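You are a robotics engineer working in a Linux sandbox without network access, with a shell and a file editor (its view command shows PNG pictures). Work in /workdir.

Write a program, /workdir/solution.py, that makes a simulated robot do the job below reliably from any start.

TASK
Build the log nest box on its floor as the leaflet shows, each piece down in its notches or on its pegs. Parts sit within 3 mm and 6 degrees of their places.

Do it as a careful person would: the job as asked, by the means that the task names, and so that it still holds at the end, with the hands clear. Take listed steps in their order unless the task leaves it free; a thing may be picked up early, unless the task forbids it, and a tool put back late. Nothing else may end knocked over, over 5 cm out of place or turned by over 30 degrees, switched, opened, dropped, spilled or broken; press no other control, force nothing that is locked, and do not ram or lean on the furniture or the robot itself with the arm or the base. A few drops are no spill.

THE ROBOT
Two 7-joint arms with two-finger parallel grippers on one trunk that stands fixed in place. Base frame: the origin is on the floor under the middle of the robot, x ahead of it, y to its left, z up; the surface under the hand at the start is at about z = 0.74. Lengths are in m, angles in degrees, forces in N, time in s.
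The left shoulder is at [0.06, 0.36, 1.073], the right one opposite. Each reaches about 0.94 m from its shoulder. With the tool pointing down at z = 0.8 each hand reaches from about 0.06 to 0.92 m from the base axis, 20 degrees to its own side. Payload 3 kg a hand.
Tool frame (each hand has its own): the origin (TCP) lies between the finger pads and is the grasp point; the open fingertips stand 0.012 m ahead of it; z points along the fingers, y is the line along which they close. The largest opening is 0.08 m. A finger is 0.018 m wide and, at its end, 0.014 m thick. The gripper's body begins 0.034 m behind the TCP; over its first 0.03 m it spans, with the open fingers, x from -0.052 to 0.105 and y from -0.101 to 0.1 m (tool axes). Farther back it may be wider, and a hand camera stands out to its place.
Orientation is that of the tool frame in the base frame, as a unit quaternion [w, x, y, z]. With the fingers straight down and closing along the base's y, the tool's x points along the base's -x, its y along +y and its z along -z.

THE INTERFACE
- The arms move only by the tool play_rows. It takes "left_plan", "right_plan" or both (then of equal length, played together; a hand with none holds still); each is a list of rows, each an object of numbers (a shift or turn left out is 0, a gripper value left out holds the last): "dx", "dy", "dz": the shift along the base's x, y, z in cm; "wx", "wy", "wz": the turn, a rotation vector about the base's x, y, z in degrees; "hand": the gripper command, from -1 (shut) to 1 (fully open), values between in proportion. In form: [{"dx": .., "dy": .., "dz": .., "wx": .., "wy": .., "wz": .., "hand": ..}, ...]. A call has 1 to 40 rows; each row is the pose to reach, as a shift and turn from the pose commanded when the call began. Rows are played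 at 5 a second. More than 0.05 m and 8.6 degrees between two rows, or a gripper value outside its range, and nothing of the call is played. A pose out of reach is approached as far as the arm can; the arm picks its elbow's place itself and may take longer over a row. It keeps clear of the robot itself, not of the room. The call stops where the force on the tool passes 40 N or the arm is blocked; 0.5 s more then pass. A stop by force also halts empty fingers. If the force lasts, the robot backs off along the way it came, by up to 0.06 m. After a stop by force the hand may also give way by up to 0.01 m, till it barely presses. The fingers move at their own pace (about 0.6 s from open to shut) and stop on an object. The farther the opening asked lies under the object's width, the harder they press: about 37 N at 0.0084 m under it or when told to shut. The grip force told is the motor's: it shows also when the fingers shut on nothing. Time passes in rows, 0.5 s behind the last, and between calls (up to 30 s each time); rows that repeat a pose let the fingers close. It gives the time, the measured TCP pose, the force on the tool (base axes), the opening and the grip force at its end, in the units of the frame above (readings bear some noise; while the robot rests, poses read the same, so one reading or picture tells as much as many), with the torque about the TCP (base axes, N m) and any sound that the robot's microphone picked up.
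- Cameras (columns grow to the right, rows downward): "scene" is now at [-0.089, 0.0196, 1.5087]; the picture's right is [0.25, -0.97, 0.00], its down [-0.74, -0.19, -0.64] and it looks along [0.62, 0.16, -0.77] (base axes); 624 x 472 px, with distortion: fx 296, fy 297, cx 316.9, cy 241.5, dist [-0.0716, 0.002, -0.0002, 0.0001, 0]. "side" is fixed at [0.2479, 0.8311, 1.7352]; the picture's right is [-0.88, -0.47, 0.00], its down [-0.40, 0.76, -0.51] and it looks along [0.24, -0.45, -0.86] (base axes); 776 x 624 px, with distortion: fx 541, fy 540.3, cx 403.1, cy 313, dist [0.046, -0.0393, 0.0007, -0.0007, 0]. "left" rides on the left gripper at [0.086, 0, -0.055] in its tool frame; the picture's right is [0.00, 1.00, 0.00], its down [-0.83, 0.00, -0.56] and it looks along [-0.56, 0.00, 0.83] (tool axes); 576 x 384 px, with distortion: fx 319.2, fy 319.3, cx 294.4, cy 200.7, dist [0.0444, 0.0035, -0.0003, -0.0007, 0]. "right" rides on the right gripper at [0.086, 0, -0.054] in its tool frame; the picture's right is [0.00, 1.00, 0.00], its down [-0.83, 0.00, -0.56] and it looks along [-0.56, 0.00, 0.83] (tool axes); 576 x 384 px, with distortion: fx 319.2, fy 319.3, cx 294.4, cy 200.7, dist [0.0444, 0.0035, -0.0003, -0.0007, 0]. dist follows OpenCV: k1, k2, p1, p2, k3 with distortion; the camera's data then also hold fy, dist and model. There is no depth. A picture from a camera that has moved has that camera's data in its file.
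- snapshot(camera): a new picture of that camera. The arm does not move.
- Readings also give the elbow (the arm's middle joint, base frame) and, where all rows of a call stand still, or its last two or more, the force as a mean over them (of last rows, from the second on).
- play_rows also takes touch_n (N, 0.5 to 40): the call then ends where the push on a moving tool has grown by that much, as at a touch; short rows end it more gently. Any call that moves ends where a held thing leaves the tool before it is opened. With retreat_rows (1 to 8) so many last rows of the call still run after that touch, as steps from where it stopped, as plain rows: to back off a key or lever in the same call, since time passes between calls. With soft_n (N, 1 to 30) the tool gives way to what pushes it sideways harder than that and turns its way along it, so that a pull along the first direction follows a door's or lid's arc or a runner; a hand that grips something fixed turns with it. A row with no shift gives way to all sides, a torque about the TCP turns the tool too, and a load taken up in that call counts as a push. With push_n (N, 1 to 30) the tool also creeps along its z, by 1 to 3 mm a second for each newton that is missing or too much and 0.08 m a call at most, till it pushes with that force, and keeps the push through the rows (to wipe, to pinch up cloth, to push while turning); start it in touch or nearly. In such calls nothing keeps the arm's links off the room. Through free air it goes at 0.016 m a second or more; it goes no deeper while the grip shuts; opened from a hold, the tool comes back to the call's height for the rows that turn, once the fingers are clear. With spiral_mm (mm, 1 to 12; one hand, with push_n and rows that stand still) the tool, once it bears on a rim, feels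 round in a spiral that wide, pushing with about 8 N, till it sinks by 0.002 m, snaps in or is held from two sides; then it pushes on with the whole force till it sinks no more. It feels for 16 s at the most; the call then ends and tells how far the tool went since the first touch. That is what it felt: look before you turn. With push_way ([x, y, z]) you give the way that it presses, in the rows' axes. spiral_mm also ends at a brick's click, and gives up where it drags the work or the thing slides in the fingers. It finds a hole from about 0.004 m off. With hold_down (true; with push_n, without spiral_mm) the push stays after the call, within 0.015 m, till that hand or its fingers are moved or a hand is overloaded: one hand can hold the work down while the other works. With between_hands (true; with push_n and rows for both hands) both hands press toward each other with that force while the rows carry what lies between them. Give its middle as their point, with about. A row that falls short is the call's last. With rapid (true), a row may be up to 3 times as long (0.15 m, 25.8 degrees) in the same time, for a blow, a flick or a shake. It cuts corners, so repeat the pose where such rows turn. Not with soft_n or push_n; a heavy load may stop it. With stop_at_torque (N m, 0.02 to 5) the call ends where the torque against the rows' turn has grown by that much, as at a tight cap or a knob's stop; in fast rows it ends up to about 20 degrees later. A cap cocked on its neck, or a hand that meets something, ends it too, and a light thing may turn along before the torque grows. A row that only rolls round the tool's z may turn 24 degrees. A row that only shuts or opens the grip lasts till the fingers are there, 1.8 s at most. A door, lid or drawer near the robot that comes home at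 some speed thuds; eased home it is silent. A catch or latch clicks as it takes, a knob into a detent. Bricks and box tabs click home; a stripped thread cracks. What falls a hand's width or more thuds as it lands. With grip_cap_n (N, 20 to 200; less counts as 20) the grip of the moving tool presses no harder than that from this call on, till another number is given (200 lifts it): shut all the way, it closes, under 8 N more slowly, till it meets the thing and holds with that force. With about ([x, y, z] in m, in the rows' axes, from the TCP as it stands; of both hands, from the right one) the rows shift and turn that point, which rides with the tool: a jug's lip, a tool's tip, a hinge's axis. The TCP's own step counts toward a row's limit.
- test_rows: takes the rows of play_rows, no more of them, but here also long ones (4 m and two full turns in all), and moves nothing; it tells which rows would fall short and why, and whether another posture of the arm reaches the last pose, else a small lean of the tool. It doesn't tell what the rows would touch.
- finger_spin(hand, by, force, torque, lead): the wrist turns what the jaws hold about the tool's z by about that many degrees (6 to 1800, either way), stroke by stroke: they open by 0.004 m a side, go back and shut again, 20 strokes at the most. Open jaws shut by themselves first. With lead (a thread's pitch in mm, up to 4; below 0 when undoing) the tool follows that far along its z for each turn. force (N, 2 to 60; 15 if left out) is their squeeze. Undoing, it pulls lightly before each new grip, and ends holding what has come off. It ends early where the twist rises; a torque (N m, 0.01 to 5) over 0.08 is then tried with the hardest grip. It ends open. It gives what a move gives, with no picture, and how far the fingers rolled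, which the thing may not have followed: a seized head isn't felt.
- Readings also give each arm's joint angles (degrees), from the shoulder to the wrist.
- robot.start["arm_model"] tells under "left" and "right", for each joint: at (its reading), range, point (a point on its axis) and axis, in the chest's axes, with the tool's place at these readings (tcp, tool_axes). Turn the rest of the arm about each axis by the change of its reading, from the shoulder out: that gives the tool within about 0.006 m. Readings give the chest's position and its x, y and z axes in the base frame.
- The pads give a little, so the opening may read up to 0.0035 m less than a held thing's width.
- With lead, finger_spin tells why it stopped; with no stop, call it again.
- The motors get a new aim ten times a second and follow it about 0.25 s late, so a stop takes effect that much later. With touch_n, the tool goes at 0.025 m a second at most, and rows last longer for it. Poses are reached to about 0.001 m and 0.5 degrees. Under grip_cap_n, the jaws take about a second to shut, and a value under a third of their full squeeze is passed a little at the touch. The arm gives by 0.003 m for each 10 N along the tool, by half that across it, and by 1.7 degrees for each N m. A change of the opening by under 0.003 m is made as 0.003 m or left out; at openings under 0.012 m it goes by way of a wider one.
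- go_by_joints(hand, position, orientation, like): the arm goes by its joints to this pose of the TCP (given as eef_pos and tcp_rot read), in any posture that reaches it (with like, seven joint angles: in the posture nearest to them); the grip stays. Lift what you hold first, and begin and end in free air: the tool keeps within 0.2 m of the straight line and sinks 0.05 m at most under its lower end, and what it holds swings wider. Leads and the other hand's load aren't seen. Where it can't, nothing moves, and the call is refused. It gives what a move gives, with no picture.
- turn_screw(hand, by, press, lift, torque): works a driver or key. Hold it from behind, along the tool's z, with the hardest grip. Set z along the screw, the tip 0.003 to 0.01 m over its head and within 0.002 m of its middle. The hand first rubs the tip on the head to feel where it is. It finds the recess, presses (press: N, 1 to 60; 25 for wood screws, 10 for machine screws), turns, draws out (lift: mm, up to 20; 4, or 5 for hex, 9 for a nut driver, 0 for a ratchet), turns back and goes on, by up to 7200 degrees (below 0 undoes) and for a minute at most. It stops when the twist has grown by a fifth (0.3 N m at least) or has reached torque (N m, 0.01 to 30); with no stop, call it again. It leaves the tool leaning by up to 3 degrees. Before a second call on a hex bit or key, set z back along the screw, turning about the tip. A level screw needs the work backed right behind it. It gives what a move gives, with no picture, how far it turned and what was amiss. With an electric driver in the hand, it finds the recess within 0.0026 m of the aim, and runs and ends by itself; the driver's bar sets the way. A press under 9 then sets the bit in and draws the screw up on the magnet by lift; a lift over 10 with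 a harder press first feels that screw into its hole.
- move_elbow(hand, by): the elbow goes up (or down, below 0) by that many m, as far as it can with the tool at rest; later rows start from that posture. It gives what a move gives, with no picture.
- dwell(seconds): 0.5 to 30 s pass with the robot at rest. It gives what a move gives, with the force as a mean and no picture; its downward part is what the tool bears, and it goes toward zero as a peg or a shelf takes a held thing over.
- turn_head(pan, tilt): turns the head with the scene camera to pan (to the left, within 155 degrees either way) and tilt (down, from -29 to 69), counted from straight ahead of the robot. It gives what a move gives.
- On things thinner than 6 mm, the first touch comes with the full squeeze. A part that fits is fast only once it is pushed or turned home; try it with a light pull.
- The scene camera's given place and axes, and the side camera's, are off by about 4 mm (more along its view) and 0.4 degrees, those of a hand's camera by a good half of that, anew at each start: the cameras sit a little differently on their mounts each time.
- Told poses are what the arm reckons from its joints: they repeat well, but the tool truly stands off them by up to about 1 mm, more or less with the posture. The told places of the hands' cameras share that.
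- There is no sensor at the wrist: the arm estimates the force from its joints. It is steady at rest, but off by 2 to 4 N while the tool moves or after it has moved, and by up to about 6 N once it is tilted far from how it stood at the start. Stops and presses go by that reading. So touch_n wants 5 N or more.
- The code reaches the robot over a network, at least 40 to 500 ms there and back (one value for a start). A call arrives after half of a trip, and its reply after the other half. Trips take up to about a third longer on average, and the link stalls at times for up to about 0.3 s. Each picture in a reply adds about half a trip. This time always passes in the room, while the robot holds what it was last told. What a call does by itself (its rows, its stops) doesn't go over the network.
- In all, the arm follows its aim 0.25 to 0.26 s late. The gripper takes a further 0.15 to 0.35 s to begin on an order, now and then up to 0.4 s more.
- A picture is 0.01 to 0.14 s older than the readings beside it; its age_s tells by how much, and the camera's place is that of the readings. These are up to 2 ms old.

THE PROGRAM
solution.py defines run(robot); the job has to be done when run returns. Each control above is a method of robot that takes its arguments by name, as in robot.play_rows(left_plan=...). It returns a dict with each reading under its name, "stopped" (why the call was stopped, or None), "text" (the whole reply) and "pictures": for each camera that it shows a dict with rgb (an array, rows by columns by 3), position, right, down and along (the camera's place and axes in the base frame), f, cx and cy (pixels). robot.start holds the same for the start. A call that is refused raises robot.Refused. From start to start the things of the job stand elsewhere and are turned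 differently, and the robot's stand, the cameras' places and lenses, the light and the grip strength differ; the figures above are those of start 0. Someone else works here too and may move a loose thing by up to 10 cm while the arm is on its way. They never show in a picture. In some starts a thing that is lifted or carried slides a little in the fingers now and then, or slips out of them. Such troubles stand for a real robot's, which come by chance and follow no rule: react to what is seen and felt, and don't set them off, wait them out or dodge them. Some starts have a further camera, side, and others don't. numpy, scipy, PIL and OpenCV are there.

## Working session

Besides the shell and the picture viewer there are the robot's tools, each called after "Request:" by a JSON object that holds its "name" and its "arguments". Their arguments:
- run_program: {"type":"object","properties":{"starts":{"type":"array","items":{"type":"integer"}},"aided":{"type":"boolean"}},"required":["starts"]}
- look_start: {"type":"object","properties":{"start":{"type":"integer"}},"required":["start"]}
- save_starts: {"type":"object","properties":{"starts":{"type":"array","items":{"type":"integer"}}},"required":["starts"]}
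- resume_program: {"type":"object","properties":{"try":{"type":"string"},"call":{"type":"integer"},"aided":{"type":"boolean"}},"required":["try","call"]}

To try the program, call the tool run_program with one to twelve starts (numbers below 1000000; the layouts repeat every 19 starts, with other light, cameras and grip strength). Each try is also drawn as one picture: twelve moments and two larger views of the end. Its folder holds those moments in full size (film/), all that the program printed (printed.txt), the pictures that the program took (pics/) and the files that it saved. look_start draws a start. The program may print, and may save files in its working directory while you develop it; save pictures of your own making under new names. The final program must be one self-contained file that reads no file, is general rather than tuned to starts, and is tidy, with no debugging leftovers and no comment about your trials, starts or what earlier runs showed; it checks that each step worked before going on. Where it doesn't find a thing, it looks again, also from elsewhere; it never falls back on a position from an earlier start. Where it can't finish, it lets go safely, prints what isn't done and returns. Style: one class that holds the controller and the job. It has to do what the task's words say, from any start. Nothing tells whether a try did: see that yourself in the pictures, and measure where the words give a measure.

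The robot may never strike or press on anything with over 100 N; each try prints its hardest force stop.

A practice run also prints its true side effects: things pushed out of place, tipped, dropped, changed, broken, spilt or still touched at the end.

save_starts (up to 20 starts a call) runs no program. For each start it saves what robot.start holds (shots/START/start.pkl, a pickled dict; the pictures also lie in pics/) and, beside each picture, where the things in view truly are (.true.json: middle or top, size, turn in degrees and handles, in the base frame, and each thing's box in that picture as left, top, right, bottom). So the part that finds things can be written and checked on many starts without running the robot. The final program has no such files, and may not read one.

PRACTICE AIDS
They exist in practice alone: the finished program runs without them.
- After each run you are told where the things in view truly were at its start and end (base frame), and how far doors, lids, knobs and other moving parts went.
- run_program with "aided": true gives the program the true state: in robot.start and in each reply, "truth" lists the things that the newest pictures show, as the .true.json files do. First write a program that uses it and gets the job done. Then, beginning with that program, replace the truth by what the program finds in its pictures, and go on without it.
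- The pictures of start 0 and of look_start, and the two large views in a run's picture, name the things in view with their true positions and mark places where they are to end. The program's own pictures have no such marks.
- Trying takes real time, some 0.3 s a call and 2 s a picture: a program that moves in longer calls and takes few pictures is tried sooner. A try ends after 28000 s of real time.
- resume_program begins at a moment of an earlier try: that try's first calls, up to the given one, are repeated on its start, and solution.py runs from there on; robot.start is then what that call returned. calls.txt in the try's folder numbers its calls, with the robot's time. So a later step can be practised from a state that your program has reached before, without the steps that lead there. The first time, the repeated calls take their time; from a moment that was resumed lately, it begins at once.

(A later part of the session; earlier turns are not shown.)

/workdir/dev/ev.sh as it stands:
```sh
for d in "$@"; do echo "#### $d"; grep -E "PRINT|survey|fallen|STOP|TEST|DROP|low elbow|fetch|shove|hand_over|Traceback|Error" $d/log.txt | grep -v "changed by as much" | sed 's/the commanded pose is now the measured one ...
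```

Request:
{"name": "run_program", "arguments": {"starts": [38,44,30,37], "aided": true}}

```text
start 38: the program ran to its end; ended at 920 s after 389 calls; force stops 0; side effects: none; picture: runs/021_start38/film.png
truly, at the start (base frame, m): nest box floor middle [0.543, 0.223, 0.755], turned -179.0 degrees; long notched log middle [0.367, 0.389, 0.751], turned -95.0 degrees; long notched log middle [0.43, 0.433, 0.751], turned -92.0 degrees; short notched log middle [0.413, 0.009, 0.751], turned 53.0 degrees; short notched log middle [0.758, -0.043, 0.751], turned -83.0 degrees; long notched log middle [0.482, 0.431, 0.751], turned -84.0 degrees; long notched log middle [0.538, 0.452, 0.751], turned -87.0 degrees; short notched log middle [0.5, 0.0, 0.751], turned 93.0 degrees; short notched log middle [0.562, -0.006, 0.751], turned -94.0 degrees; long notched log middle [0.585, 0.435, 0.751], turned -90.0 degrees; long notched log middle [0.636, 0.469, 0.751], turned 81.0 degrees; short notched log middle [0.513, -0.269, 0.751], turned -1.0 degrees; short notched log middle [0.621, 0.003, 0.751], turned -98.0 degrees; long notched log middle [0.685, 0.435, 0.751], turned -90.0 degrees; long notched log middle [0.767, 0.409, 0.751], turned 116.0 degrees; holed gable middle [0.468, -0.116, 0.771], turned -88.0 degrees
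truly, at the end (base frame, m): nest box floor middle [0.543, 0.223, 0.755], turned -179.0 degrees; long notched log middle [0.543, 0.271, 0.838], turned 1.0 degrees; long notched log middle [0.543, 0.271, 0.771], turned -179.0 degrees; short notched log middle [0.478, 0.222, 0.782], turned 91.0 degrees; short notched log middle [0.478, 0.222, 0.827], turned -89.0 degrees; long notched log middle [0.544, 0.175, 0.771], turned -179.0 degrees; long notched log middle [0.543, 0.271, 0.793], turned 1.0 degrees; short notched log middle [0.61, 0.224, 0.782], turned 91.0 degrees; short notched log middle [0.478, 0.222, 0.804], turned -89.0 degrees; long notched log middle [0.545, 0.175, 0.815], turned 1.0 degrees; long notched log middle [0.543, 0.271, 0.815], turned 1.0 degrees; short notched log middle [0.61, 0.225, 0.827], turned -89.0 degrees; short notched log middle [0.61, 0.224, 0.804], turned -89.0 degrees; long notched log middle [0.545, 0.175, 0.793], turned -179.0 degrees; long notched log middle [0.545, 0.175, 0.838], turned -179.0 degrees; holed gable middle [0.61, 0.225, 0.869], turned -179.0 degrees
[389] The nest box is built.
built 20 real 2554

start 44: the program ran to its end; ended at 1001 s after 487 calls; force stops 1, the hardest at 40 N; side effects: none; picture: runs/021_start44/film.png
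truly, at the start (base frame, m): nest box floor middle [0.531, 0.176, 0.755], turned -175.0 degrees; long notched log middle [0.422, 0.382, 0.751], turned -83.0 degrees; long notched log middle [0.483, 0.389, 0.751], turned -85.0 degrees; short notched log middle [0.481, -0.032, 0.751], turned -82.0 degrees; short notched log middle [0.51, -0.327, 0.751], turned -21.0 degrees; long notched log middle [0.531, 0.4, 0.751], turned -90.0 degrees; long notched log middle [0.591, 0.395, 0.751], turned -91.0 degrees; short notched log middle [0.539, -0.042, 0.751], turned -94.0 degrees; short notched log middle [0.593, -0.055, 0.751], turned -93.0 degrees; long notched log middle [0.635, 0.385, 0.751], turned -90.0 degrees; long notched log middle [0.686, 0.364, 0.751], turned 95.0 degrees; short notched log middle [0.641, -0.026, 0.751], turned -88.0 degrees; short notched log middle [0.689, -0.063, 0.751], turned -93.0 degrees; long notched log middle [0.634, 0.536, 0.751], turned -179.0 degrees; long notched log middle [0.798, 0.391, 0.751], turned 58.0 degrees; holed gable middle [0.596, -0.171, 0.771], turned -89.0 degrees
truly, at the end (base frame, m): nest box floor middle [0.531, 0.176, 0.755], turned -175.0 degrees; long notched log middle [0.536, 0.128, 0.771], turned 5.0 degrees; long notched log middle [0.527, 0.224, 0.793], turned 5.0 degrees; short notched log middle [0.466, 0.17, 0.782], turned -85.0 degrees; short notched log middle [0.598, 0.183, 0.827], turned -85.0 degrees; long notched log middle [0.536, 0.129, 0.815], turned -175.0 degrees; long notched log middle [0.528, 0.225, 0.838], turned 5.0 degrees; short notched log middle [0.597, 0.182, 0.782], turned -85.0 degrees; short notched log middle [0.466, 0.171, 0.804], turned -85.0 degrees; long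 notched log middle [0.536, 0.129, 0.838], turned -175.0 degrees; long notched log middle [0.527, 0.225, 0.815], turned 5.0 degrees; short notched log middle [0.597, 0.182, 0.804], turned -85.0 degrees; short notched log middle [0.466, 0.171, 0.827], turned -85.0 degrees; long notched log middle [0.527, 0.224, 0.771], turned -175.0 degrees; long notched log middle [0.536, 0.128, 0.793], turned 5.0 degrees; holed gable middle [0.598, 0.183, 0.869], turned -175.0 degrees
[57] Step 2: the left hand met something.
[335] Step 15: the right hand did not get where it should.
[487] The nest box is built.
built 20 real 2816

start 30: the program ran to its end; ended at 976 s after 387 calls; force stops 0; side effects: none; picture: runs/021_start30/film.png
truly, at the start (base frame, m): nest box floor middle [0.423, 0.147, 0.755], turned 92.0 degrees; long notched log middle [0.321, 0.393, 0.751], turned -92.0 degrees; long notched log middle [0.379, 0.401, 0.751], turned -84.0 degrees; short notched log middle [0.343, -0.06, 0.751], turned -90.0 degrees; short notched log middle [0.397, -0.077, 0.751], turned -90.0 degrees; long notched log middle [0.436, 0.423, 0.751], turned -84.0 degrees; long notched log middle [0.488, 0.396, 0.751], turned -93.0 degrees; short notched log middle [0.464, -0.074, 0.751], turned -89.0 degrees; short notched log middle [0.297, -0.032, 0.751], turned -92.0 degrees; long notched log middle [0.541, 0.4, 0.751], turned -92.0 degrees; long notched log middle [0.593, 0.414, 0.751], turned -89.0 degrees; short notched log middle [0.79, -0.111, 0.751], turned 84.0 degrees; short notched log middle [0.452, -0.369, 0.751], turned 55.0 degrees; long notched log middle [0.647, 0.402, 0.751], turned -99.0 degrees; long notched log middle [0.753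, 0.491, 0.751], turned 89.0 degrees; holed gable middle [0.528, -0.137, 0.771], turned -180.0 degrees
truly, at the end (base frame, m): nest box floor middle [0.423, 0.147, 0.755], turned 92.0 degrees; long notched log middle [0.471, 0.148, 0.838], turned -88.0 degrees; long notched log middle [0.375, 0.145, 0.815], turned 92.0 degrees; short notched log middle [0.426, 0.081, 0.804], turned -178.0 degrees; short notched log middle [0.426, 0.08, 0.782], turned 2.0 degrees; long notched log middle [0.471, 0.148, 0.771], turned -88.0 degrees; long notched log middle [0.375, 0.145, 0.771], turned 92.0 degrees; short notched log middle [0.421, 0.212, 0.782], turned 2.0 degrees; short notched log middle [0.421, 0.212, 0.804], turned 2.0 degrees; long notched log middle [0.472, 0.148, 0.793], turned 92.0 degrees; long notched log middle [0.376, 0.145, 0.793], turned -88.0 degrees; short notched log middle [0.426, 0.081, 0.827], turned 2.0 degrees; short notched log middle [0.421, 0.212, 0.827], turned 2.0 degrees; long notched log middle [0.471, 0.148, 0.815], turned 92.0 degrees; long notched log middle [0.375, 0.145, 0.838], turned 92.0 degrees; holed gable middle [0.42, 0.212, 0.869], turned -88.0 degrees
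[387] The nest box is built.
built 20 real 2659

start 37: the program ran to its end; ended at 985 s after 450 calls; force stops 1, the hardest at 40 N; side effects: none; picture: runs/021_start37/film.png
truly, at the start (base frame, m): nest box floor middle [0.568, 0.19, 0.755], turned 168.0 degrees; long notched log middle [0.435, 0.414, 0.751], turned -95.0 degrees; long notched log middle [0.494, 0.45, 0.751], turned -89.0 degrees; short notched log middle [0.438, -0.011, 0.751], turned -86.0 degrees; short notched log middle [0.512, -0.016, 0.751], turned -89.0 degrees; long notched log middle [0.543, 0.415, 0.751], turned -93.0 degrees; long notched log middle [0.593, 0.416, 0.751], turned -90.0 degrees; short notched log middle [0.589, -0.28, 0.751], turned 0.0 degrees; short notched log middle [0.809, -0.062, 0.751], turned -87.0 degrees; long notched log middle [0.64, 0.422, 0.751], turned -86.0 degrees; long notched log middle [0.69, 0.427, 0.751], turned -93.0 degrees; short notched log middle [0.629, -0.1, 0.751], turned 86.0 degrees; short notched log middle [0.702, -0.03, 0.751], turned -83.0 degrees; long notched log middle [0.74, 0.435, 0.751], turned -90.0 degrees; long notched log middle [0.871, 0.445, 0.751], turned 94.0 degrees; holed gable middle [0.523, -0.168, 0.771], turned 128.0 degrees
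truly, at the end (base frame, m): nest box floor middle [0.568, 0.19, 0.755], turned 168.0 degrees; long notched log middle [0.578, 0.237, 0.771], turned 168.0 degrees; long notched log middle [0.579, 0.237, 0.815], turned 168.0 degrees; short notched log middle [0.504, 0.204, 0.782], turned -102.0 degrees; short notched log middle [0.633, 0.176, 0.782], turned -102.0 degrees; long notched log middle [0.559, 0.143, 0.793], turned -12.0 degrees; long notched log middle [0.559, 0.143, 0.771], turned 168.0 degrees; short notched log middle [0.505, 0.204, 0.804], turned 78.0 degrees; short notched log middle [0.505, 0.204, 0.827], turned -102.0 degrees; long notched log middle [0.579, 0.237, 0.793], turned -12.0 degrees; long notched log middle [0.56, 0.143, 0.815], turned 168.0 degrees; short notched log middle [0.634, 0.177, 0.827], turned 78.0 degrees; short notched log middle [0.634, 0.176, 0.804], turned -102.0 degrees; long notched log middle [0.579, 0.237, 0.838], turned 168.0 degrees; long notched log middle [0.559, 0.143, 0.838], turned 168.0 degrees; holed gable middle [0.634, 0.177, 0.869], turned -12.0 degrees
[450] The nest box is built.
built 20 real 2714
```

```bash
cd /workdir && ls runs | tail -20 && bash dev/ev.sh runs/021_* | head -150
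```

```text
016_start28
016_start31
016_start34
016_start35
017_start34
017_start35
018_start34
019_start28
020_start38
020_start39
020_start40
020_start41
020_start42
020_start43
020_start44
020_start46
021_start30
021_start37
021_start38
021_start44
#### runs/021_start30
[39 106s] survey house 0 [0.81 0.82 0.83 0.83] 26s
[387 976s] PRINT The nest box is built.
#### runs/021_start37
[39 95s] survey house 0 [0.84 0.87 0.87 0.89] 27s
[98 227s] == step 5 fetch left roof [0.764 0.215] -> [0.792 0.668] cost 7.3 open 30 grip [-15. 0. 19.5 0. 0. 0. ] 1s
[234 519s] == step 12 shove right short log [ 0.81 -0.063] -> [ 0.814 -0.123] cost 4.0 open 0 grip [-20. -2.3 25.8 -22. -22. -88. ] 2s
[241 536s] == step 12 fetch right gable [ 0.732 -0.267] -> [ 0.696 -0.292] cost 2.1 open 38 grip [ 0. 0. 51. 0. 0. 0.] 2s
[254 560s] == step 12 fetch right short log [ 0.814 -0.121] -> [ 0.6 -0.004] cost 11.6 open 38 grip [25.8 0. 7.4 0. 32. 0. ] 2s
[303 668s] == step 14 fetch left long log [0.873 0.444] -> [0.792 0.404] cost 19.0 open 32 grip [-18. -1.6 7.5 12. 0. 0. ] 1s
[354 776s] STOP right stopped in row 1 (right hand): the force on the tool passed its limit at 40 N ; [0.6965, -0.2909, 0.7915] [0.9, -1.7, 4.5] 0.0217 {}
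[450 985s] PRINT The nest box is built.
#### runs/021_start38
[39 100s] survey house 0 [0.82 0.84 0.84 0.85] 26s
[98 243s] == step 5 fetch left roof [0.735 0.176] -> [0.768 0.62 ] cost 3.5 open 30 grip [ 0. 0. 19.5 0. 0. 0. ] 1s
[389 920s] PRINT The nest box is built.
#### runs/021_start44
[39 89s] survey house 0 [0.85 0.87 0.87 0.87] 27s
[57 136s] PRINT Step 2: the left hand met something.
[88 176s] survey house 1 [0.86 0.86 0.86 0.86] 20s
[138 288s] == step 5 fetch left roof [0.729 0.151] -> [0.792 0.572] cost 3.4 open 30 grip [ 0. 0. 19.5 0. 0. 0. ] 1s
[335 692s] PRINT Step 15: the right hand did not get where it should.
[374 749s] survey house 14 [0.85 0.86 0.86 0.91] 17s
[395 814s] STOP left stopped in row 1 (left hand): the force on the tool passed its limit at 40 N ; [0.5973, -0.1697, 0.7914] [0.6, -0.1, -0.6] 0.0219 {}
[487 1001s] PRINT The nest box is built.
```

```bash
cd /workdir && wc -l src/*.py && cat src/a_shapes.py
```

```text
  255 src/a_shapes.py
  406 src/b_vision.py
  114 src/c_arm.py
  218 src/d_job.py
  517 src/e_job.py
  128 src/z_dev.py
 1638 total
"""Builds the log nest box of the leaflet with two arms and their hand cameras.

Poses are 4 x 4 matrices in the base frame, in metres; shapes are drawn in millimetres.
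"""
from collections import Counter
from functools import cache
from itertools import chain, islice, product
from types import SimpleNamespace as Record

import cv2
import numpy as np
from numpy.linalg import inv, norm
from scipy.ndimage import gaussian_filter1d
from scipy.spatial import ConvexHull
from scipy.spatial.transform import Rotation

MM = 1e-3
TABLE = 0.74
HANDS = ("left", "right")


def changed(record, **fields):
    return Record(**{**vars(record), **fields})


def cheapest(records, count=None):
    return sorted(records, key=lambda record: record.cost)[:count]


def other_than(hand):
    return HANDS[hand == "left"]


# ---------------------------------------------------------------- poses

def frame(x=0.0, y=0.0, z=0.0, yaw=0.0, pitch=0.0, roll=0.0):
    pose = np.eye(4)
    pose[:3, :3] = Rotation.from_euler("ZYX", [yaw, pitch, roll], degrees=True).as_matrix()
    pose[:3, 3] = x, y, z
    return pose


def twist(motion):
    """The pose made of a shift and a rotation vector."""
    pose = frame(*motion[:3])
    pose[:3, :3] = Rotation.from_rotvec(motion[3:]).as_matrix()
    return pose


def untwist(pose):
    return np.r_[pose[:3, 3], Rotation.from_matrix(pose[:3, :3]).as_rotvec()]


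def apply(pose, points):
    return points @ pose[:3, :3].T + pose[:3, 3]


def apart(a, b):
    """Distance and angle (degrees) between two poses."""
    motion = untwist(inv(a) @ b)
    return norm(motion[:3]), np.degrees(norm(motion[3:]))


def spread(x, y, z, roll, pitch, yaw):
    """How far a pose may be off along and about its own axes, from mm and degrees."""
    return np.r_[np.multiply([x, y, z], MM), np.radians([roll, pitch, yaw])]


# ---------------------------------------------------------------- shapes

def box(x0, x1, y0, y1, z0, z1):
    return np.array([[[x0, y0, z], [x1, y0, z], [x1, y1, z], [x0, y1, z]] for z in (z0, z1)], float)


def lathe(*profile):
    angle = np.linspace(0, 2 * np.pi, 20, endpoint=False)
    return np.array([np.c_[r * np.cos(angle), r * np.sin(angle), 0 * angle + z] for r, z in profile])


def prism(section, half_depth):
    """An outline in x and z, drawn out along y."""
    return np.array([[(x, y, z) for x, z in section] for y in (-half_depth, half_depth)], float)


def peg(height):
    return lathe((3.75, 0), (3.75, height - 1.3), (2.5, height))


def log_body(length, notch, half=False):
    """Rings of a notched log along x, and the convex solids that fill it."""
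    z = np.array([0, 3, 5.5, 7.5, 9, 10, 10.6, 10.9, 11])
    y = (11 ** 3 - z ** 3) ** (1 / 3)
    y, z = np.r_[y, -y[-2::-1]], np.r_[z, z[-2::-1]]
    if not half:
        y, z = np.r_[y, -y[1:-1]], np.r_[z, -z[1:-1]]
    cut = np.clip(z, -5.5, 5.5)
    flare, flat = abs(z - cut) * 2 / 5.5, 0 * z
    end = [(notch - 11.35 - flare, y, z), (notch - 11.35 + flat, y, cut), (notch + 11.35 + flat, y, cut),
           (notch + 11.35 + flare, y, z), (length / 2 - 1.5 + flat, y, z), (length / 2 + flat, 0.86 * y, 0.86 * z)]
    end = np.transpose(end, (0, 2, 1))
    rings = np.concatenate([end[::-1] * [-1, 1, 1], end])
    coarse = rings[:, ::2]
    return rings, [coarse[[0, 2]], coarse[[3, 8]], coarse[[5, 6]], coarse[[9, 11]]]


def edge_samples(rings, step):
    """Points on the edges of a lofted body: place, direction and the normals of the two faces."""
    after = np.roll(rings, -1, axis=1)
    caps = [np.broadcast_to(np.cross(a, b).sum(0), rings[:1].shape)
            for a, b in ((after[0], rings[0]), (rings[-1], after[-1]))]
    faces = np.concatenate([caps[0], np.cross(after[:-1] - rings[1:], after[1:] - rings[:-1]), caps[1]])
    faces *= np.sign(caps[1][0, 0] @ (rings[-1] - rings[0]).mean(0))
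    faces /= norm(faces, axis=2, keepdims=True) + 1e-9
    pairs = ((rings, rings[:-1]), (after, rings[1:]), (faces[:-1], faces[1:-1]),
             (faces[1:], np.roll(faces[1:-1], 1, axis=1)))
    start, end, one, other = (np.vstack([a.reshape(-1, 3), b.reshape(-1, 3)]) for a, b in pairs)
    length = norm(end - start, axis=1)
    real = (length > 1e-3) & (norm(one, axis=1) * norm(other, axis=1) > 0.5) & ((one * other).sum(1) < 0.99999)
    count = np.ceil(length / step).astype(int) * real
    i = np.repeat(np.arange(len(count)), count)
    share = (np.arange(len(i)) - (count.cumsum() - count)[i] + 0.5) / count[i]
    along = (end - start)[i]
    return (start[i] + along * share[:, None]) * MM, along / count[i, None] * MM, one[i], other[i]


def make_shape(bodies, solids, step=2.5):
    """Edge samples for fitting, convex solids for hiding, and a cloud of surface points for clearances."""
    points, pieces, one, other = map(np.vstack, zip(*(edge_samples(rings, step) for rings in bodies)))
    low, high = points.min(0), points.max(0)
    hulls = [ConvexHull(s.reshape(-1, 3) * MM) for s in (box(*np.c_[low, high].ravel() / MM), *solids)]
    planes = [np.unique(hull.equations.round(7), axis=0) for hull in hulls]
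    blend = np.array([(i, j, 30 - i - j) for i in range(31) for j in range(31 - i)]) / 30
    skin = np.vstack([points] + [(blend @ hull.points[hull.simplices]).reshape(-1, 3) for hull in hulls[1:]])
    _, sparse = np.unique(np.round(skin / (2.2 * step * MM)) @ [1e6, 1e3, 1], return_index=True)
    return Record(points=points, pieces=pieces, normals=(one, other), sharp=(one * other).sum(1) < 0.8,
                  low=low, high=high, bounds=planes[0], solids=planes[1:], cloud=skin[sparse])


def make_shapes():
    long, long_solids = log_body(188, 66)
    short, short_solids = log_body(152, 48)
    spike = peg(14) + [0, 0, 11]

    board = box(-105, 105, -85, 85, 0, 20)
    sill, sill_solids = log_body(152, 48, half=True)
    sills = [[s[..., [1, 0, 2]] + [x, 0, 20] for x in (-66, 66)] for s in (sill, *sill_solids)]

    side = [(34.4, 0), (36.65, 5.5), (59.35, 5.5), (61.6, 0), (76, 0), (76, 12.7), (13.3, 61.6), (12.2, 61.6), (11.4, 56)]
    gable = prism(side + [(-x, z) for x, z in side[::-1]], 11)
    slope, pin = gable[:, [1, 2, 5, 6, 8]], apply(frame(52.7, 0, 30.8, pitch=38), peg(12.3))
    pins = [pin, pin * [-1, 1, 1]]

    panel = [box(-98, 98, -50, 50, 0, 6), box(-45, 45, -7, 7, 6, 19.5)]
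    holes = [lathe((4.9, 0), (4.9, 6)) + [x, 0, 0] for x in (-66, 66)]
    chimney = lathe((10, 0), (10, 34), (12.5, 34.1), (12.5, 36), (0.3, 43.5))
    stand = prism([(0, 0), (125, 270), (250, 0)], 210)
    return {
        "floor": make_shape([board, *sills[0]], [board, *sum(sills[1:], [])]),
        "long log": make_shape([long], long_solids),
        "short log": make_shape([short], short_solids),
        "ridge": make_shape([long, spike], [*long_solids, spike]),
        "gable": make_shape([gable, *pins], [gable[:, [0, 8, 9, 17]], slope, slope * [-1, 1, 1], *pins]),
        "roof": make_shape(panel + holes, panel),
        "chimney": make_shape([chimney], [chimney[:2], chimney[2:]], step=1.5),
        "leaflet": make_shape([stand], [stand], step=5),
    }


SHAPES = make_shapes()
LOGS = ("long log", "short log", "ridge")
UPRIGHT = frame()


def make_part(kind, pose):
    return Record(kind=kind, shape=SHAPES[kind], pose=pose)


@cache
def lies(kind):
    """The ways in which a part can lie on the table."""
    if kind == "chimney":
        return [UPRIGHT, frame(pitch=86), frame(pitch=-86)]
    return [UPRIGHT, frame(roll=90), frame(roll=-90)] if kind in (*LOGS, "gable") else [UPRIGHT]


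def lie_of(part):
    return max(lies(part.kind), key=lambda lie: lie[2, :3] @ part.pose[2, :3])


def level(part):
    """The part's frame without its lie, so that z points up."""
    return part.pose @ inv(lie_of(part))


def heading(pose):
    return np.degrees(np.arctan2(pose[1, 0], pose[0, 0]))


def resting(kind, x, y, yaw, lie=UPRIGHT):
    """The pose of a part that lies on the table."""
    return frame(x, y, TABLE - (SHAPES[kind].points @ lie[2, :3]).min(), yaw) @ lie


def settled(part):
    """The pose that the part would have if it lay flat on the table where it is."""
    return resting(part.kind, *part.pose[:2, 3], heading(level(part)), lie_of(part))


def askew(part):
    """Whether the part leans or lies on something else."""
    return norm(apply(part.pose - settled(part), part.shape.cloud), axis=1).mean() > 2.5 * MM


def cloud_of(parts):
    return np.vstack([np.zeros((0, 3))] + [apply(part.pose, part.shape.cloud) for part in parts])


def without(parts, *left_out):
    return [part for part in parts if all(part is not other for other in left_out)]


def distance(part, other):
    return norm((part.pose - other.pose)[:2, 3])


def core_of(shape):
    """Points a little way under a shape's surface."""
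    return 0.8 * shape.cloud + 0.2 * shape.cloud.mean(0)


def clashes(part, others):
    """Whether a good share of the part lies within the others."""
    core = apply(part.pose, core_of(part.shape)[::3])
    inside = np.zeros(len(core), bool)
    for other in others:
        for solid in other.shape.solids if distance(part, other) < 0.4 else ():
            inside |= (apply(inv(other.pose), core) @ solid[:, :3].T + solid[:, 3] < 0).all(1)
    return inside.mean() > 0.15


def leaflet_steps():
    """The pieces in the leaflet's order, each with its place in the floor's frame."""
    steps = []
    for course in range(7):
        z = (31.1 + 11.1 * course) * MM
        for side in (-1, 1):
            steps.append(("short log", frame(side * 66 * MM, 0, z, 90)) if course % 2 else
                         ("long log", frame(0, side * 48 * MM, z)))
    steps += [("gable", frame(side * 66 * MM, 0, 97.8 * MM, 90)) for side in (-1, 1)]
    steps += [("ridge", frame(z=159.4 * MM))]
    steps += [("roof", frame(0, side * 52.7 * MM, 128.7 * MM, roll=-side * 38)) for side in (-1, 1)]
    return steps + [("chimney", frame(z=170.4 * MM))]


STEPS = leaflet_steps()
```

```bash
cd /workdir && cat src/b_vision.py
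```

```text
# ---------------------------------------------------------------- fitting shapes to pictures

def make_view(picture, hand, tool, width):
    """A hand camera's picture with its lens, its told place and the pixels that the fingers leave free."""
    told = np.eye(4)
    told[:3] = np.transpose([picture[key] for key in ("right", "down", "along", "position")])
    told = twist(untwist(told))
    view = Record(hand=hand, told=told, pose=told, rgb=np.asarray(picture["rgb"]),
                  focal=np.array([picture["f"], picture.get("fy", picture["f"])]),
                  centre=np.array([picture["cx"], picture["cy"]]), dist=picture.get("dist", np.zeros(5)))
    view.light = (view.rgb / np.float32(255)) ** 1.5
    view.free = np.ones(view.rgb.shape[:2], np.uint8)
    gap = width / MM / 2
    for side, (thick, top, tip) in product((-1, 1), ((17, -8, 13), (32, -36, -8))):
        finger = box(-11, 11, side * (gap - 1), side * (gap + thick), top, tip).reshape(-1, 3) * MM
        corners = project(view, apply(tool, finger)).astype(np.int32)
        cv2.fillConvexPoly(view.free, cv2.convexHull(corners), 0)
    return view


def shrunk(view):
    """The view at half its size, for things so near that their edges are soft."""
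    light = cv2.resize(cv2.GaussianBlur(view.light, (0, 0), 0.5), None, fx=0.5, fy=0.5, interpolation=cv2.INTER_AREA)
    return changed(view, light=light, free=view.free[::2, ::2], focal=view.focal / 2, centre=view.centre / 2 - 0.25)


def project(view, points):
    """Pixels of points; what lies behind the camera or far aside lands outside the picture."""
    local = apply(inv(view.pose), points)
    x, y = (np.clip(local[..., i] / np.maximum(local[..., 2], 1e-6), -1.5, 1.5) for i in (0, 1))
    k1, k2, p1, p2, k3 = view.dist
    r = x * x + y * y
    gain = 1 + r * (k1 + r * (k2 + r * k3))
    bent = [x * gain + 2 * p1 * x * y + p2 * (r + 2 * x * x), y * gain + 2 * p2 * x * y + p1 * (r + 2 * y * y)]
    return np.stack(bent, -1) * view.focal + view.centre


def sample(image, pixels, outside=None):
    mode = cv2.BORDER_REPLICATE if outside is None else cv2.BORDER_CONSTANT
    return cv2.remap(image, pixels.astype(np.float32), None, cv2.INTER_LINEAR, borderMode=mode, borderValue=outside)


def pierces(planes, eye, points):
    """Whether the lines from the eye to the points pass through a convex solid."""
    near, far = (p @ planes[:, :3].T + planes[:, 3] + 0.2 * MM for p in (points, eye))
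    with np.errstate(divide="ignore", invalid="ignore"):
        cross = near / (near - far)
    enter = np.where(near > 0, np.where(far <= 0, cross, np.inf), 0).max(1)
    leave = np.where(far > 0, np.where(near <= 0, cross, -np.inf), 1).min(1)
    return enter < leave


def in_sight(view, points, scene):
    """Indices of the points that lie in the picture, hidden by neither a finger nor a part of the scene."""
    pixels = project(view, points)
    i = np.flatnonzero(((pixels > 4) & (pixels < np.subtract(view.free.shape[::-1], 5))).all(1))
    i = i[view.free[pixels[i, 1].astype(int), pixels[i, 0].astype(int)] > 0]
    for part in scene:
        into = inv(part.pose)
        eye, local = apply(into, view.pose[:3, 3]), apply(into, points[i])
        near = np.flatnonzero(pierces(part.shape.bounds, eye, local))
        if len(near):
            i = np.delete(i, near[np.any([pierces(s, eye, local[near]) for s in part.shape.solids], 0)])
    return i


def outline(view, part, scene):
    """Indices of the part's edge samples that should show as edges in the picture."""
    shape = part.shape
    sight = apply(inv(part.pose), view.pose[:3, 3]) - shape.points
    one, other = ((normals * sight).sum(1) > 0 for normals in shape.normals)
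    i = np.flatnonzero((one != other) | (one & shape.sharp))
    return i[in_sight(view, apply(part.pose, shape.points[i]), [part] + [p for p in scene if p is not part])]


def find_edges(view, points, pieces, radius):
    """Looks across each projected edge piece for the picture's edge."""
    pixels = project(view, points)
    along = project(view, points + pieces / 2) - project(view, points - pieces / 2)
    length = norm(along, axis=1) + 1e-9
    along /= length[:, None]
    across = along[:, ::-1] * [1, -1]
    steps = np.arange(-radius - 2, radius + 2.1, 0.5)
    lines = pixels[:, None] + across[:, None] * steps[:, None]
    profile = sum(sample(view.light, lines + k * along[:, None]) for k in (-1, 0, 1)) / 3
    slope = 2 * norm(gaussian_filter1d(profile, 1.4, axis=1, order=1), axis=2)
    peaks = (slope >= np.roll(slope, 1, 1)) & (slope > np.roll(slope, -1, 1)) & (abs(steps) <= radius)
    best = np.clip((peaks * slope * np.exp(-(steps / radius) ** 2)).argmax(1), 1, len(steps) - 2)
    row = np.arange(len(points))
    before, peak, after = (slope[row, best + k] for k in (-1, 0, 1))
    offset = steps[best] + 0.25 * np.clip((before - after) / np.minimum(before - 2 * peak + after, -1e-9), -1, 1)
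    contrast = peak / (profile[row, best].mean(1) + 0.08) * peaks.any(1)
    gradient = np.stack([((project(view, points + d) - pixels) * across).sum(1) for d in np.eye(3) * 1e-5], 1) / 1e-5
    return Record(offset=offset, strength=np.clip((contrast - 0.03) / 0.12, 0, 1),
                  share=np.minimum(length / 4, 1), gradient=gradient)


def leverage(pose, points, gradient):
    """How the edge offsets change when the points move with a twist of that pose."""
    local = gradient @ pose[:3, :3]
    return np.c_[local, np.cross(apply(inv(pose), points), local)]


def fit(views, bodies, scene, radii, mounts=None):
    """Moves bodies till their edges lie on those in the pictures, searching within ever smaller radii (pixels).

    A body is a list of parts that move as one, with the spread of its first part's pose.
    Given the cameras' mounts, it corrects these too.
    """
    spreads = [s for _, s in bodies]
    moved = np.zeros((len(bodies), 6))
    if mounts:
        spreads += [spread(3, 3, 3, 0.3, 0.3, 0.3)] * len(HANDS) + [spread(0.3, 0.3, 0.3, 0.03, 0.03, 0.03)] * len(views)
        moved = np.vstack([moved, [untwist(mounts[hand]) for hand in HANDS], np.zeros((len(views), 6))])
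    trust = 1 / np.concatenate(spreads) ** 2
    for turn, radius in enumerate(radii):
        if turn % 3 == 0:
            shown = [[[(part, outline(view, part, scene)) for part in parts] for parts, _ in bodies] for view in views]
        blocks = []
        for (v, view), (b, (parts, _)) in product(enumerate(views), enumerate(bodies)):
            points = np.vstack([apply(p.pose, p.shape.points[i]) for p, i in shown[v][b]])
            if len(points) < 8:
                continue
            edges = find_edges(view, points, np.vstack([p.shape.pieces[i] @ p.pose[:3, :3].T for p, i in shown[v][b]]), radius)
            slots, effect = [b], leverage(parts[0].pose, points, edges.gradient)
            if mounts:
                slots += [len(bodies) + HANDS.index(view.hand), len(bodies) + len(HANDS) + v]
                effect = np.hstack([effect, np.tile(-leverage(view.pose, points, edges.gradient), 2)])
            blocks.append((np.add.outer(np.multiply(slots, 6), range(6)).ravel(), effect, edges))
        step = np.zeros(moved.size)
        for power in (0, 1, 1, 2, 2, 2):
            matrix, pull = np.diag(trust), -trust * moved.ravel()
            for columns, effect, edges in blocks:
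                miss = (edges.offset - effect @ step[columns]) / max(0.5, radius / 4)
                weighted = effect.T * edges.strength * edges.share / (1 + miss ** 2) ** power / max(1, radius / 3) ** 2
                matrix[np.ix_(columns, columns)] += weighted @ effect
                pull[columns] += weighted @ edges.offset
            step = np.linalg.solve(matrix, pull)
        moved += step.reshape(-1, 6)
        for (parts, _), motion in zip(bodies, step.reshape(-1, 6)):
            shift = parts[0].pose @ twist(motion) @ inv(parts[0].pose)
            for part in parts:
                part.pose = shift @ part.pose
        if mounts:
            mounts.update(zip(HANDS, map(twist, moved[len(bodies):])))
            for view, drift in zip(views, moved[-len(views):]):
                view.pose = view.told @ mounts[view.hand] @ twist(drift)


def agreement(views, part, scene, among=None):
    """The share of the part's visible edges (or of some among them) that the pictures bear out, and their amount."""
    found = total = 0.0
    for view in views:
        i = outline(view, part, scene)
        i = i if among is None else i[among[i]]
        if len(i):
            edges = find_edges(view, apply(part.pose, part.shape.points[i]), part.shape.pieces[i] @ part.pose[:3, :3].T, 2)
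            found += (edges.share * edges.strength * (abs(edges.offset) < 1.3)).sum()
            total += edges.share.sum()
    return found / max(total, 1.0), total


def joint_agreement(views, parts, scene):
    """The same share for several parts together; it tends to a half where little of them shows."""
    shares, amounts = np.transpose([agreement(views, part, scene) for part in parts])
    return (shares @ amounts + 8) / (amounts.sum() + 17)


def likeness(views, part, scene):
    """How well the pictures bear out a part: its lengthwise edges and the others count alike."""
    lengthwise = abs(part.shape.pieces[:, 0]) > 0.99 * norm(part.shape.pieces, axis=1)
    shares = [agreement(views, part, scene, among) for among in (lengthwise, ~lengthwise)]
    return np.mean([share for share, amount in shares if amount > 4] or [0])


def peg_likeness(views, pose, scene):
    """How well the pictures bear out the ridge's peg on a long log at that pose."""
    ridge = make_part("ridge", pose)
    return agreement(best_views(views, ridge), ridge, scene, ridge.shape.points[:, 2] > 12.5 * MM)[0]


def search(views, part, wide, narrow):
    """Fits a part from its expected pose and from others strewn widely about it, and keeps the likeliest fit."""
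    expected, coarse, fits = part.pose, [shrunk(view) for view in views], []
    for k, offset in enumerate(np.random.default_rng(0).normal(size=(16, 6)) * wide):
        part.pose = expected @ twist(offset * (k > 0))
        if k > 0:
            fit(coarse, [([part], wide)], [], (6, 4, 3))
        fit(views, [([part], narrow)], [], (5, 3, 2, 2))
        strangeness = norm(untwist(inv(expected) @ part.pose) / wide) ** 2
        fits.append((agreement(views, part, [])[0] - 0.015 * strangeness, part.pose))
    part.pose = max(fits, key=lambda pair: pair[0])[1]


def best_views(views, part, count=5):
    """The views that show most of a part."""
    def shown(view):
        points = cloud_of([part])[::10]
        return len(in_sight(view, points, [])) / norm(view.pose[:3, 3] - points.mean(0))
    return sorted(views, key=shown)[-count:]


def likeliest_fit(views, guesses, leeway, scene):
    """Fits each guess, and gives the one that the pictures bear out best, with its likeness."""
    best = Record(likeness=0)
    for part in guesses:
        near = best_views(views, part)
        fit(near, [([part], leeway(part))], scene, (8, 6, 4, 3, 2))
        part.likeness = likeness(near, part, scene)
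        if part.likeness > best.likeness and not clashes(part, scene):
            best = part
    return best


# ---------------------------------------------------------------- finding parts on the table

CELL = 2 * MM
GRID = np.stack(np.meshgrid(np.arange(0.12, 1.1, CELL), np.arange(-0.7, 1.08, CELL), indexing="ij"), -1)


def grid_at(height):
    return np.dstack([GRID, np.full(GRID.shape[:2], TABLE + height * MM)])


def ramp(values, zero, one):
    return np.clip((values - zero) / (one - zero), 0, 1)


def colours(view):
    """How much each pixel looks like wood, roof, chimney, paper and bare table, judged against the table's colour."""
    tone = np.log(cv2.GaussianBlur(view.rgb.astype(np.float32), (0, 0), 0.7) + 8)
    middle = project(view, grid_at(0)[70:400:4, 130:750:4])
    spots = sample(tone, middle)[sample(view.free, middle, 0) > 0]
    tone -= np.median(spots[spots[:, 1] < np.percentile(spots[:, 1], 60)], axis=0)
    bright, red, blue = tone[..., 1], tone[..., 0] - tone[..., 1], tone[..., 2] - tone[..., 1]
    return {
        "wood": ramp(bright - 2 * blue, 0.4, 0.8) * ramp(red, -0.45, -0.3) * ramp(blue, 0.14, 0.06),
        "green": ramp(red, -0.3, -0.5) * ramp(blue, -0.3, -0.15),
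        "black": ramp(blue - red, 0.15, 0.35) * ramp(bright, 0.6, 0.3) * ramp(red, -0.6, -0.45),
        "paper": cv2.morphologyEx(ramp(bright, 0.5, 0.8) * ramp(blue, -0.02, 0.08), cv2.MORPH_CLOSE, np.ones((7, 7))),
        "bare": ramp(np.hypot(red, blue), 0.22, 0.14) * ramp(bright, 0.8, 0.6),
    }


def plan_of(views, colour, height):
    """A map of that colour on the level at that height (mm), from all views, the steep ones counting most."""
    points = grid_at(height)
    total, weights = np.zeros(GRID.shape[:2], np.float32), np.full(GRID.shape[:2], 1e-6, np.float32)
    for view in views:
        pixels, sight = project(view, points), view.pose[:3, 3] - points
        weight = sample(view.free, pixels, 0) * (sight[..., 2] / norm(sight, axis=2)) ** 8
        total += weight * sample(view.colours[colour], pixels)
        weights += weight
    return total / weights


def stencil(half_length, half_width, yaw):
    """A filter that answers to a filled rectangle (mm) with an empty surround."""
    reach = int((np.hypot(half_length, half_width) + 10) * MM / CELL)
    x, y = np.mgrid[-reach:reach + 1, -reach:reach + 1] * CELL / MM
    c, s = np.cos(np.radians(yaw)), np.sin(np.radians(yaw))
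    u, v = abs(c * x + s * y) - half_length, abs(c * y - s * x) - half_width
    zones = (np.maximum(u, v) < -1, (abs(v - 6) < 3) & (u < 0), (abs(u - 6) < 3) & (v < 0))
    return sum(weight * zone / zone.sum() for weight, zone in zip((1, -0.5, -0.5), zones)).astype(np.float32)


# kind: colour, and sections as (height, half length, half width, weight)
SECTIONS = {
    "floor": ("wood", [(15, 105, 85, 1)]),
    "long log": ("wood", [(13, 94, 11, 1)]),
    "short log": ("wood", [(13, 76, 11, 1)]),
    "gable": ("wood", [(13, 76, 11, 0.5), (44, 38, 11, 0.7)]),
    "roof": ("green", [(6, 98, 50, 1)]),
    "chimney": ("black", [(13, 8, 8, 0.5), (36, 10, 10, 0.5)]),
}


def candidates(views, kinds, least):
    """Likely upright parts of these kinds, the likeliest first."""
    plans = {key: plan_of(views, *key) for key in {(SECTIONS[k][0], s[0]) for k in kinds for s in SECTIONS[k][1]}}
    found = []
    for kind in kinds:
        colour, sections = SECTIONS[kind]
        best, yaws = np.zeros(GRID.shape[:2], np.float32), np.zeros(GRID.shape[:2])
        for yaw in range(0, 180, 180 if kind == "chimney" else 4):
            score = sum(weight * cv2.filter2D(plans[colour, height], -1, stencil(length, width, yaw))
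                        for height, length, width, weight in sections)
            yaws[score > best] = yaw
            best = np.maximum(best, score)
        for i, j in np.argwhere((best > least) & (best == cv2.dilate(best, np.ones((15, 15))))):
            found.append((best[i, j], make_part(kind, resting(kind, *GRID[i, j], yaws[i, j]))))
    return [part for _, part in sorted(found, key=lambda pair: -pair[0])]


def hull_of(mask, share):
    """The convex hull of a map's larger patches."""
    rims = cv2.findContours(mask.astype(np.uint8), cv2.RETR_EXTERNAL, cv2.CHAIN_APPROX_SIMPLE)[0]
    if not rims:
        raise RuntimeError("the table or the leaflet was not seen")
    least = share * max(map(cv2.contourArea, rims))
    points = np.vstack([rim for rim in rims if cv2.contourArea(rim) >= least])
    return cv2.fillConvexPoly(np.zeros(mask.shape, np.float32), cv2.convexHull(points), 1)


def find_ground(views):
    """A map of the table's top."""
    return hull_of(cv2.morphologyEx(plan_of(views, "bare", 0), cv2.MORPH_OPEN, np.ones((25, 25))) > 0.6, 0.15)


def find_leaflet(views, ground):
    """The leaflet on its stand, from the two near corners of its bright patch."""
    paper = GRID[hull_of(plan_of(views, "paper", 2) * ground > 0.5, 0.2) > 0]
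    right, left = (paper[(paper @ [1, side * 0.6]).argmin()] for side in (1, -1))
    x, y = left - right
    return make_part("leaflet", resting("leaflet", *(left + right) / 2, np.degrees(np.arctan2(-x, y))))


def cells(points):
    """The maps' indices at these points."""
    index = np.clip(np.round((points[..., :2] - GRID[0, 0]) / CELL), 0, np.subtract(GRID.shape[:2], 1)).astype(int)
    return index[..., 0], index[..., 1]


def height_map(parts):
    """How high the parts stand over each cell of the table."""
    heights, cloud = np.zeros(GRID.shape[:2]), cloud_of(parts)
    np.maximum.at(heights, cells(cloud), cloud[:, 2] - TABLE)
    return cv2.morphologyEx(heights, cv2.MORPH_CLOSE, np.ones((5, 5)))


# ---------------------------------------------------------------- finding a part that fell, however it lies

def edge_field(view, scene):
    """Each pixel's edge as a vector at twice its angle; edges that the scene accounts for count less."""
    light = cv2.GaussianBlur(view.light, (0, 0), 0.7)
    down, right = np.gradient(light, axis=(0, 1))
    field = np.dstack([(right ** 2 - down ** 2).sum(2), (2 * right * down).sum(2)])
    size = norm(field, axis=2) + 1e-12
    weight = view.free.astype(np.float32)
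    for part in scene:
        for pixel in project(view, apply(part.pose, part.shape.points[outline(view, part, scene)])):
            cv2.circle(weight, pixel.round().astype(int), 2, 0.2, -1)
    weight *= ramp(np.sqrt(size) / (light.mean(2) + 0.08), 0.03, 0.15) / size
    return cv2.GaussianBlur(field * weight[..., None], (0, 0), 1.5)


def apply_each(poses, points):
    return points @ poses[:, :3, :3].transpose(0, 2, 1) + poses[:, None, :3, 3]


def dropped(shape, turn, spots, heights):
    """The poses in which a part, turned so, tips to rest over each of the spots."""
    points = apply(turn, shape.cloud)
    middle = points.mean(0)
    points = points[points[:, 2].argsort()] - middle
    feet = points[np.unique(np.round(points[:, :2] / (12 * MM)) @ [1e3, 1], return_index=True)[1]]
    lift = heights[cells(spots[:, None] + feet[:, :2])] - feet[:, 2]
    slope = np.zeros((len(spots), 2))
    for step in 0.25 * 0.75 ** np.arange(13):
        lever = feet[(lift - slope @ feet[:, :2].T).argmax(1), :2]
        slope += step * lever / np.maximum(norm(lever, axis=1, keepdims=True), 0.04)
    tilts = Rotation.from_rotvec(np.arctan(slope) @ [[0, -1, 0], [1, 0, 0]]).as_matrix()
    poses = np.tile(turn, (len(spots), 1, 1))
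    poses[:, :3, :3] = tilts @ turn[:3, :3]
    poses[:, :3, 3] = np.c_[spots, TABLE + (lift - slope @ feet[:, :2].T).max(1)] - tilts @ middle
    return poses


def promise(views, kind, colour, poses):
    """A quick score for many like poses of a part, from its colour and its edges."""
    shape = SHAPES[kind]
    core = core_of(shape)[:: len(shape.cloud) // 8]
    score = np.mean([sample(view.colours[colour], project(view, apply_each(poses, core)), 1) for view in views], (0, 2))
    likely = np.flatnonzero(score > 0.6)
    score *= 0.2
    for view in views if len(likely) else ():
        model = make_part(kind, poses[likely[len(likely) // 2]])
        i = outline(view, model, [])
        i = i[:: len(i) // 30 + 1]
        if len(i):
            start, end = (project(view, apply(model.pose, shape.points[i] + k * shape.pieces[i])) for k in (0, 1))
            angle = 2 * np.arctan2(*(end - start).T[::-1])
            edges = sample(view.edges, project(view, apply_each(poses[likely], shape.points[i])), 0)
            score[likely] -= (edges * np.c_[np.cos(angle), np.sin(angle)]).sum(2).mean(1) / len(views)
    return score


def fallen_guesses(views, kind, scene, ground):
    """Likely poses of a part that lies on the table or on anything in the scene, the likeliest first."""
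    colour, guesses = SECTIONS[kind][0], []
    heights = height_map(scene)
    for view in views:
        view.edges = edge_field(view, scene)
    coloured = np.max([plan_of(views, colour, height) for height in range(10, 200, 24)], axis=0) * ground > 0.6
    places = GRID[::2, ::2][coloured[::2, ::2]]
    tiles = np.round(places / 0.16) @ [1e3, 1]
    for spots in (places[tiles == tile] for tile in np.unique(tiles)):
        near = best_views(views, make_part("floor", resting("floor", *spots.mean(0), 0)))
        slants = (0, 35, -35) if kind in LOGS and heights[cells(spots)].max() > 50 * MM else (0,)
        for lie, slant, yaw in product(lies(kind)[: 2 if kind in LOGS else 3], slants, range(0, 180, 5)):
            poses = dropped(SHAPES[kind], frame(yaw=yaw, pitch=slant) @ lie, spots, heights)
            score = promise(near, kind, colour, poses)
            guesses += [(score[i], poses[i]) for i in score.argsort()[-2:]]
    return [make_part(kind, pose) for _, pose in sorted(guesses, key=lambda guess: -guess[0])[:80]]
```

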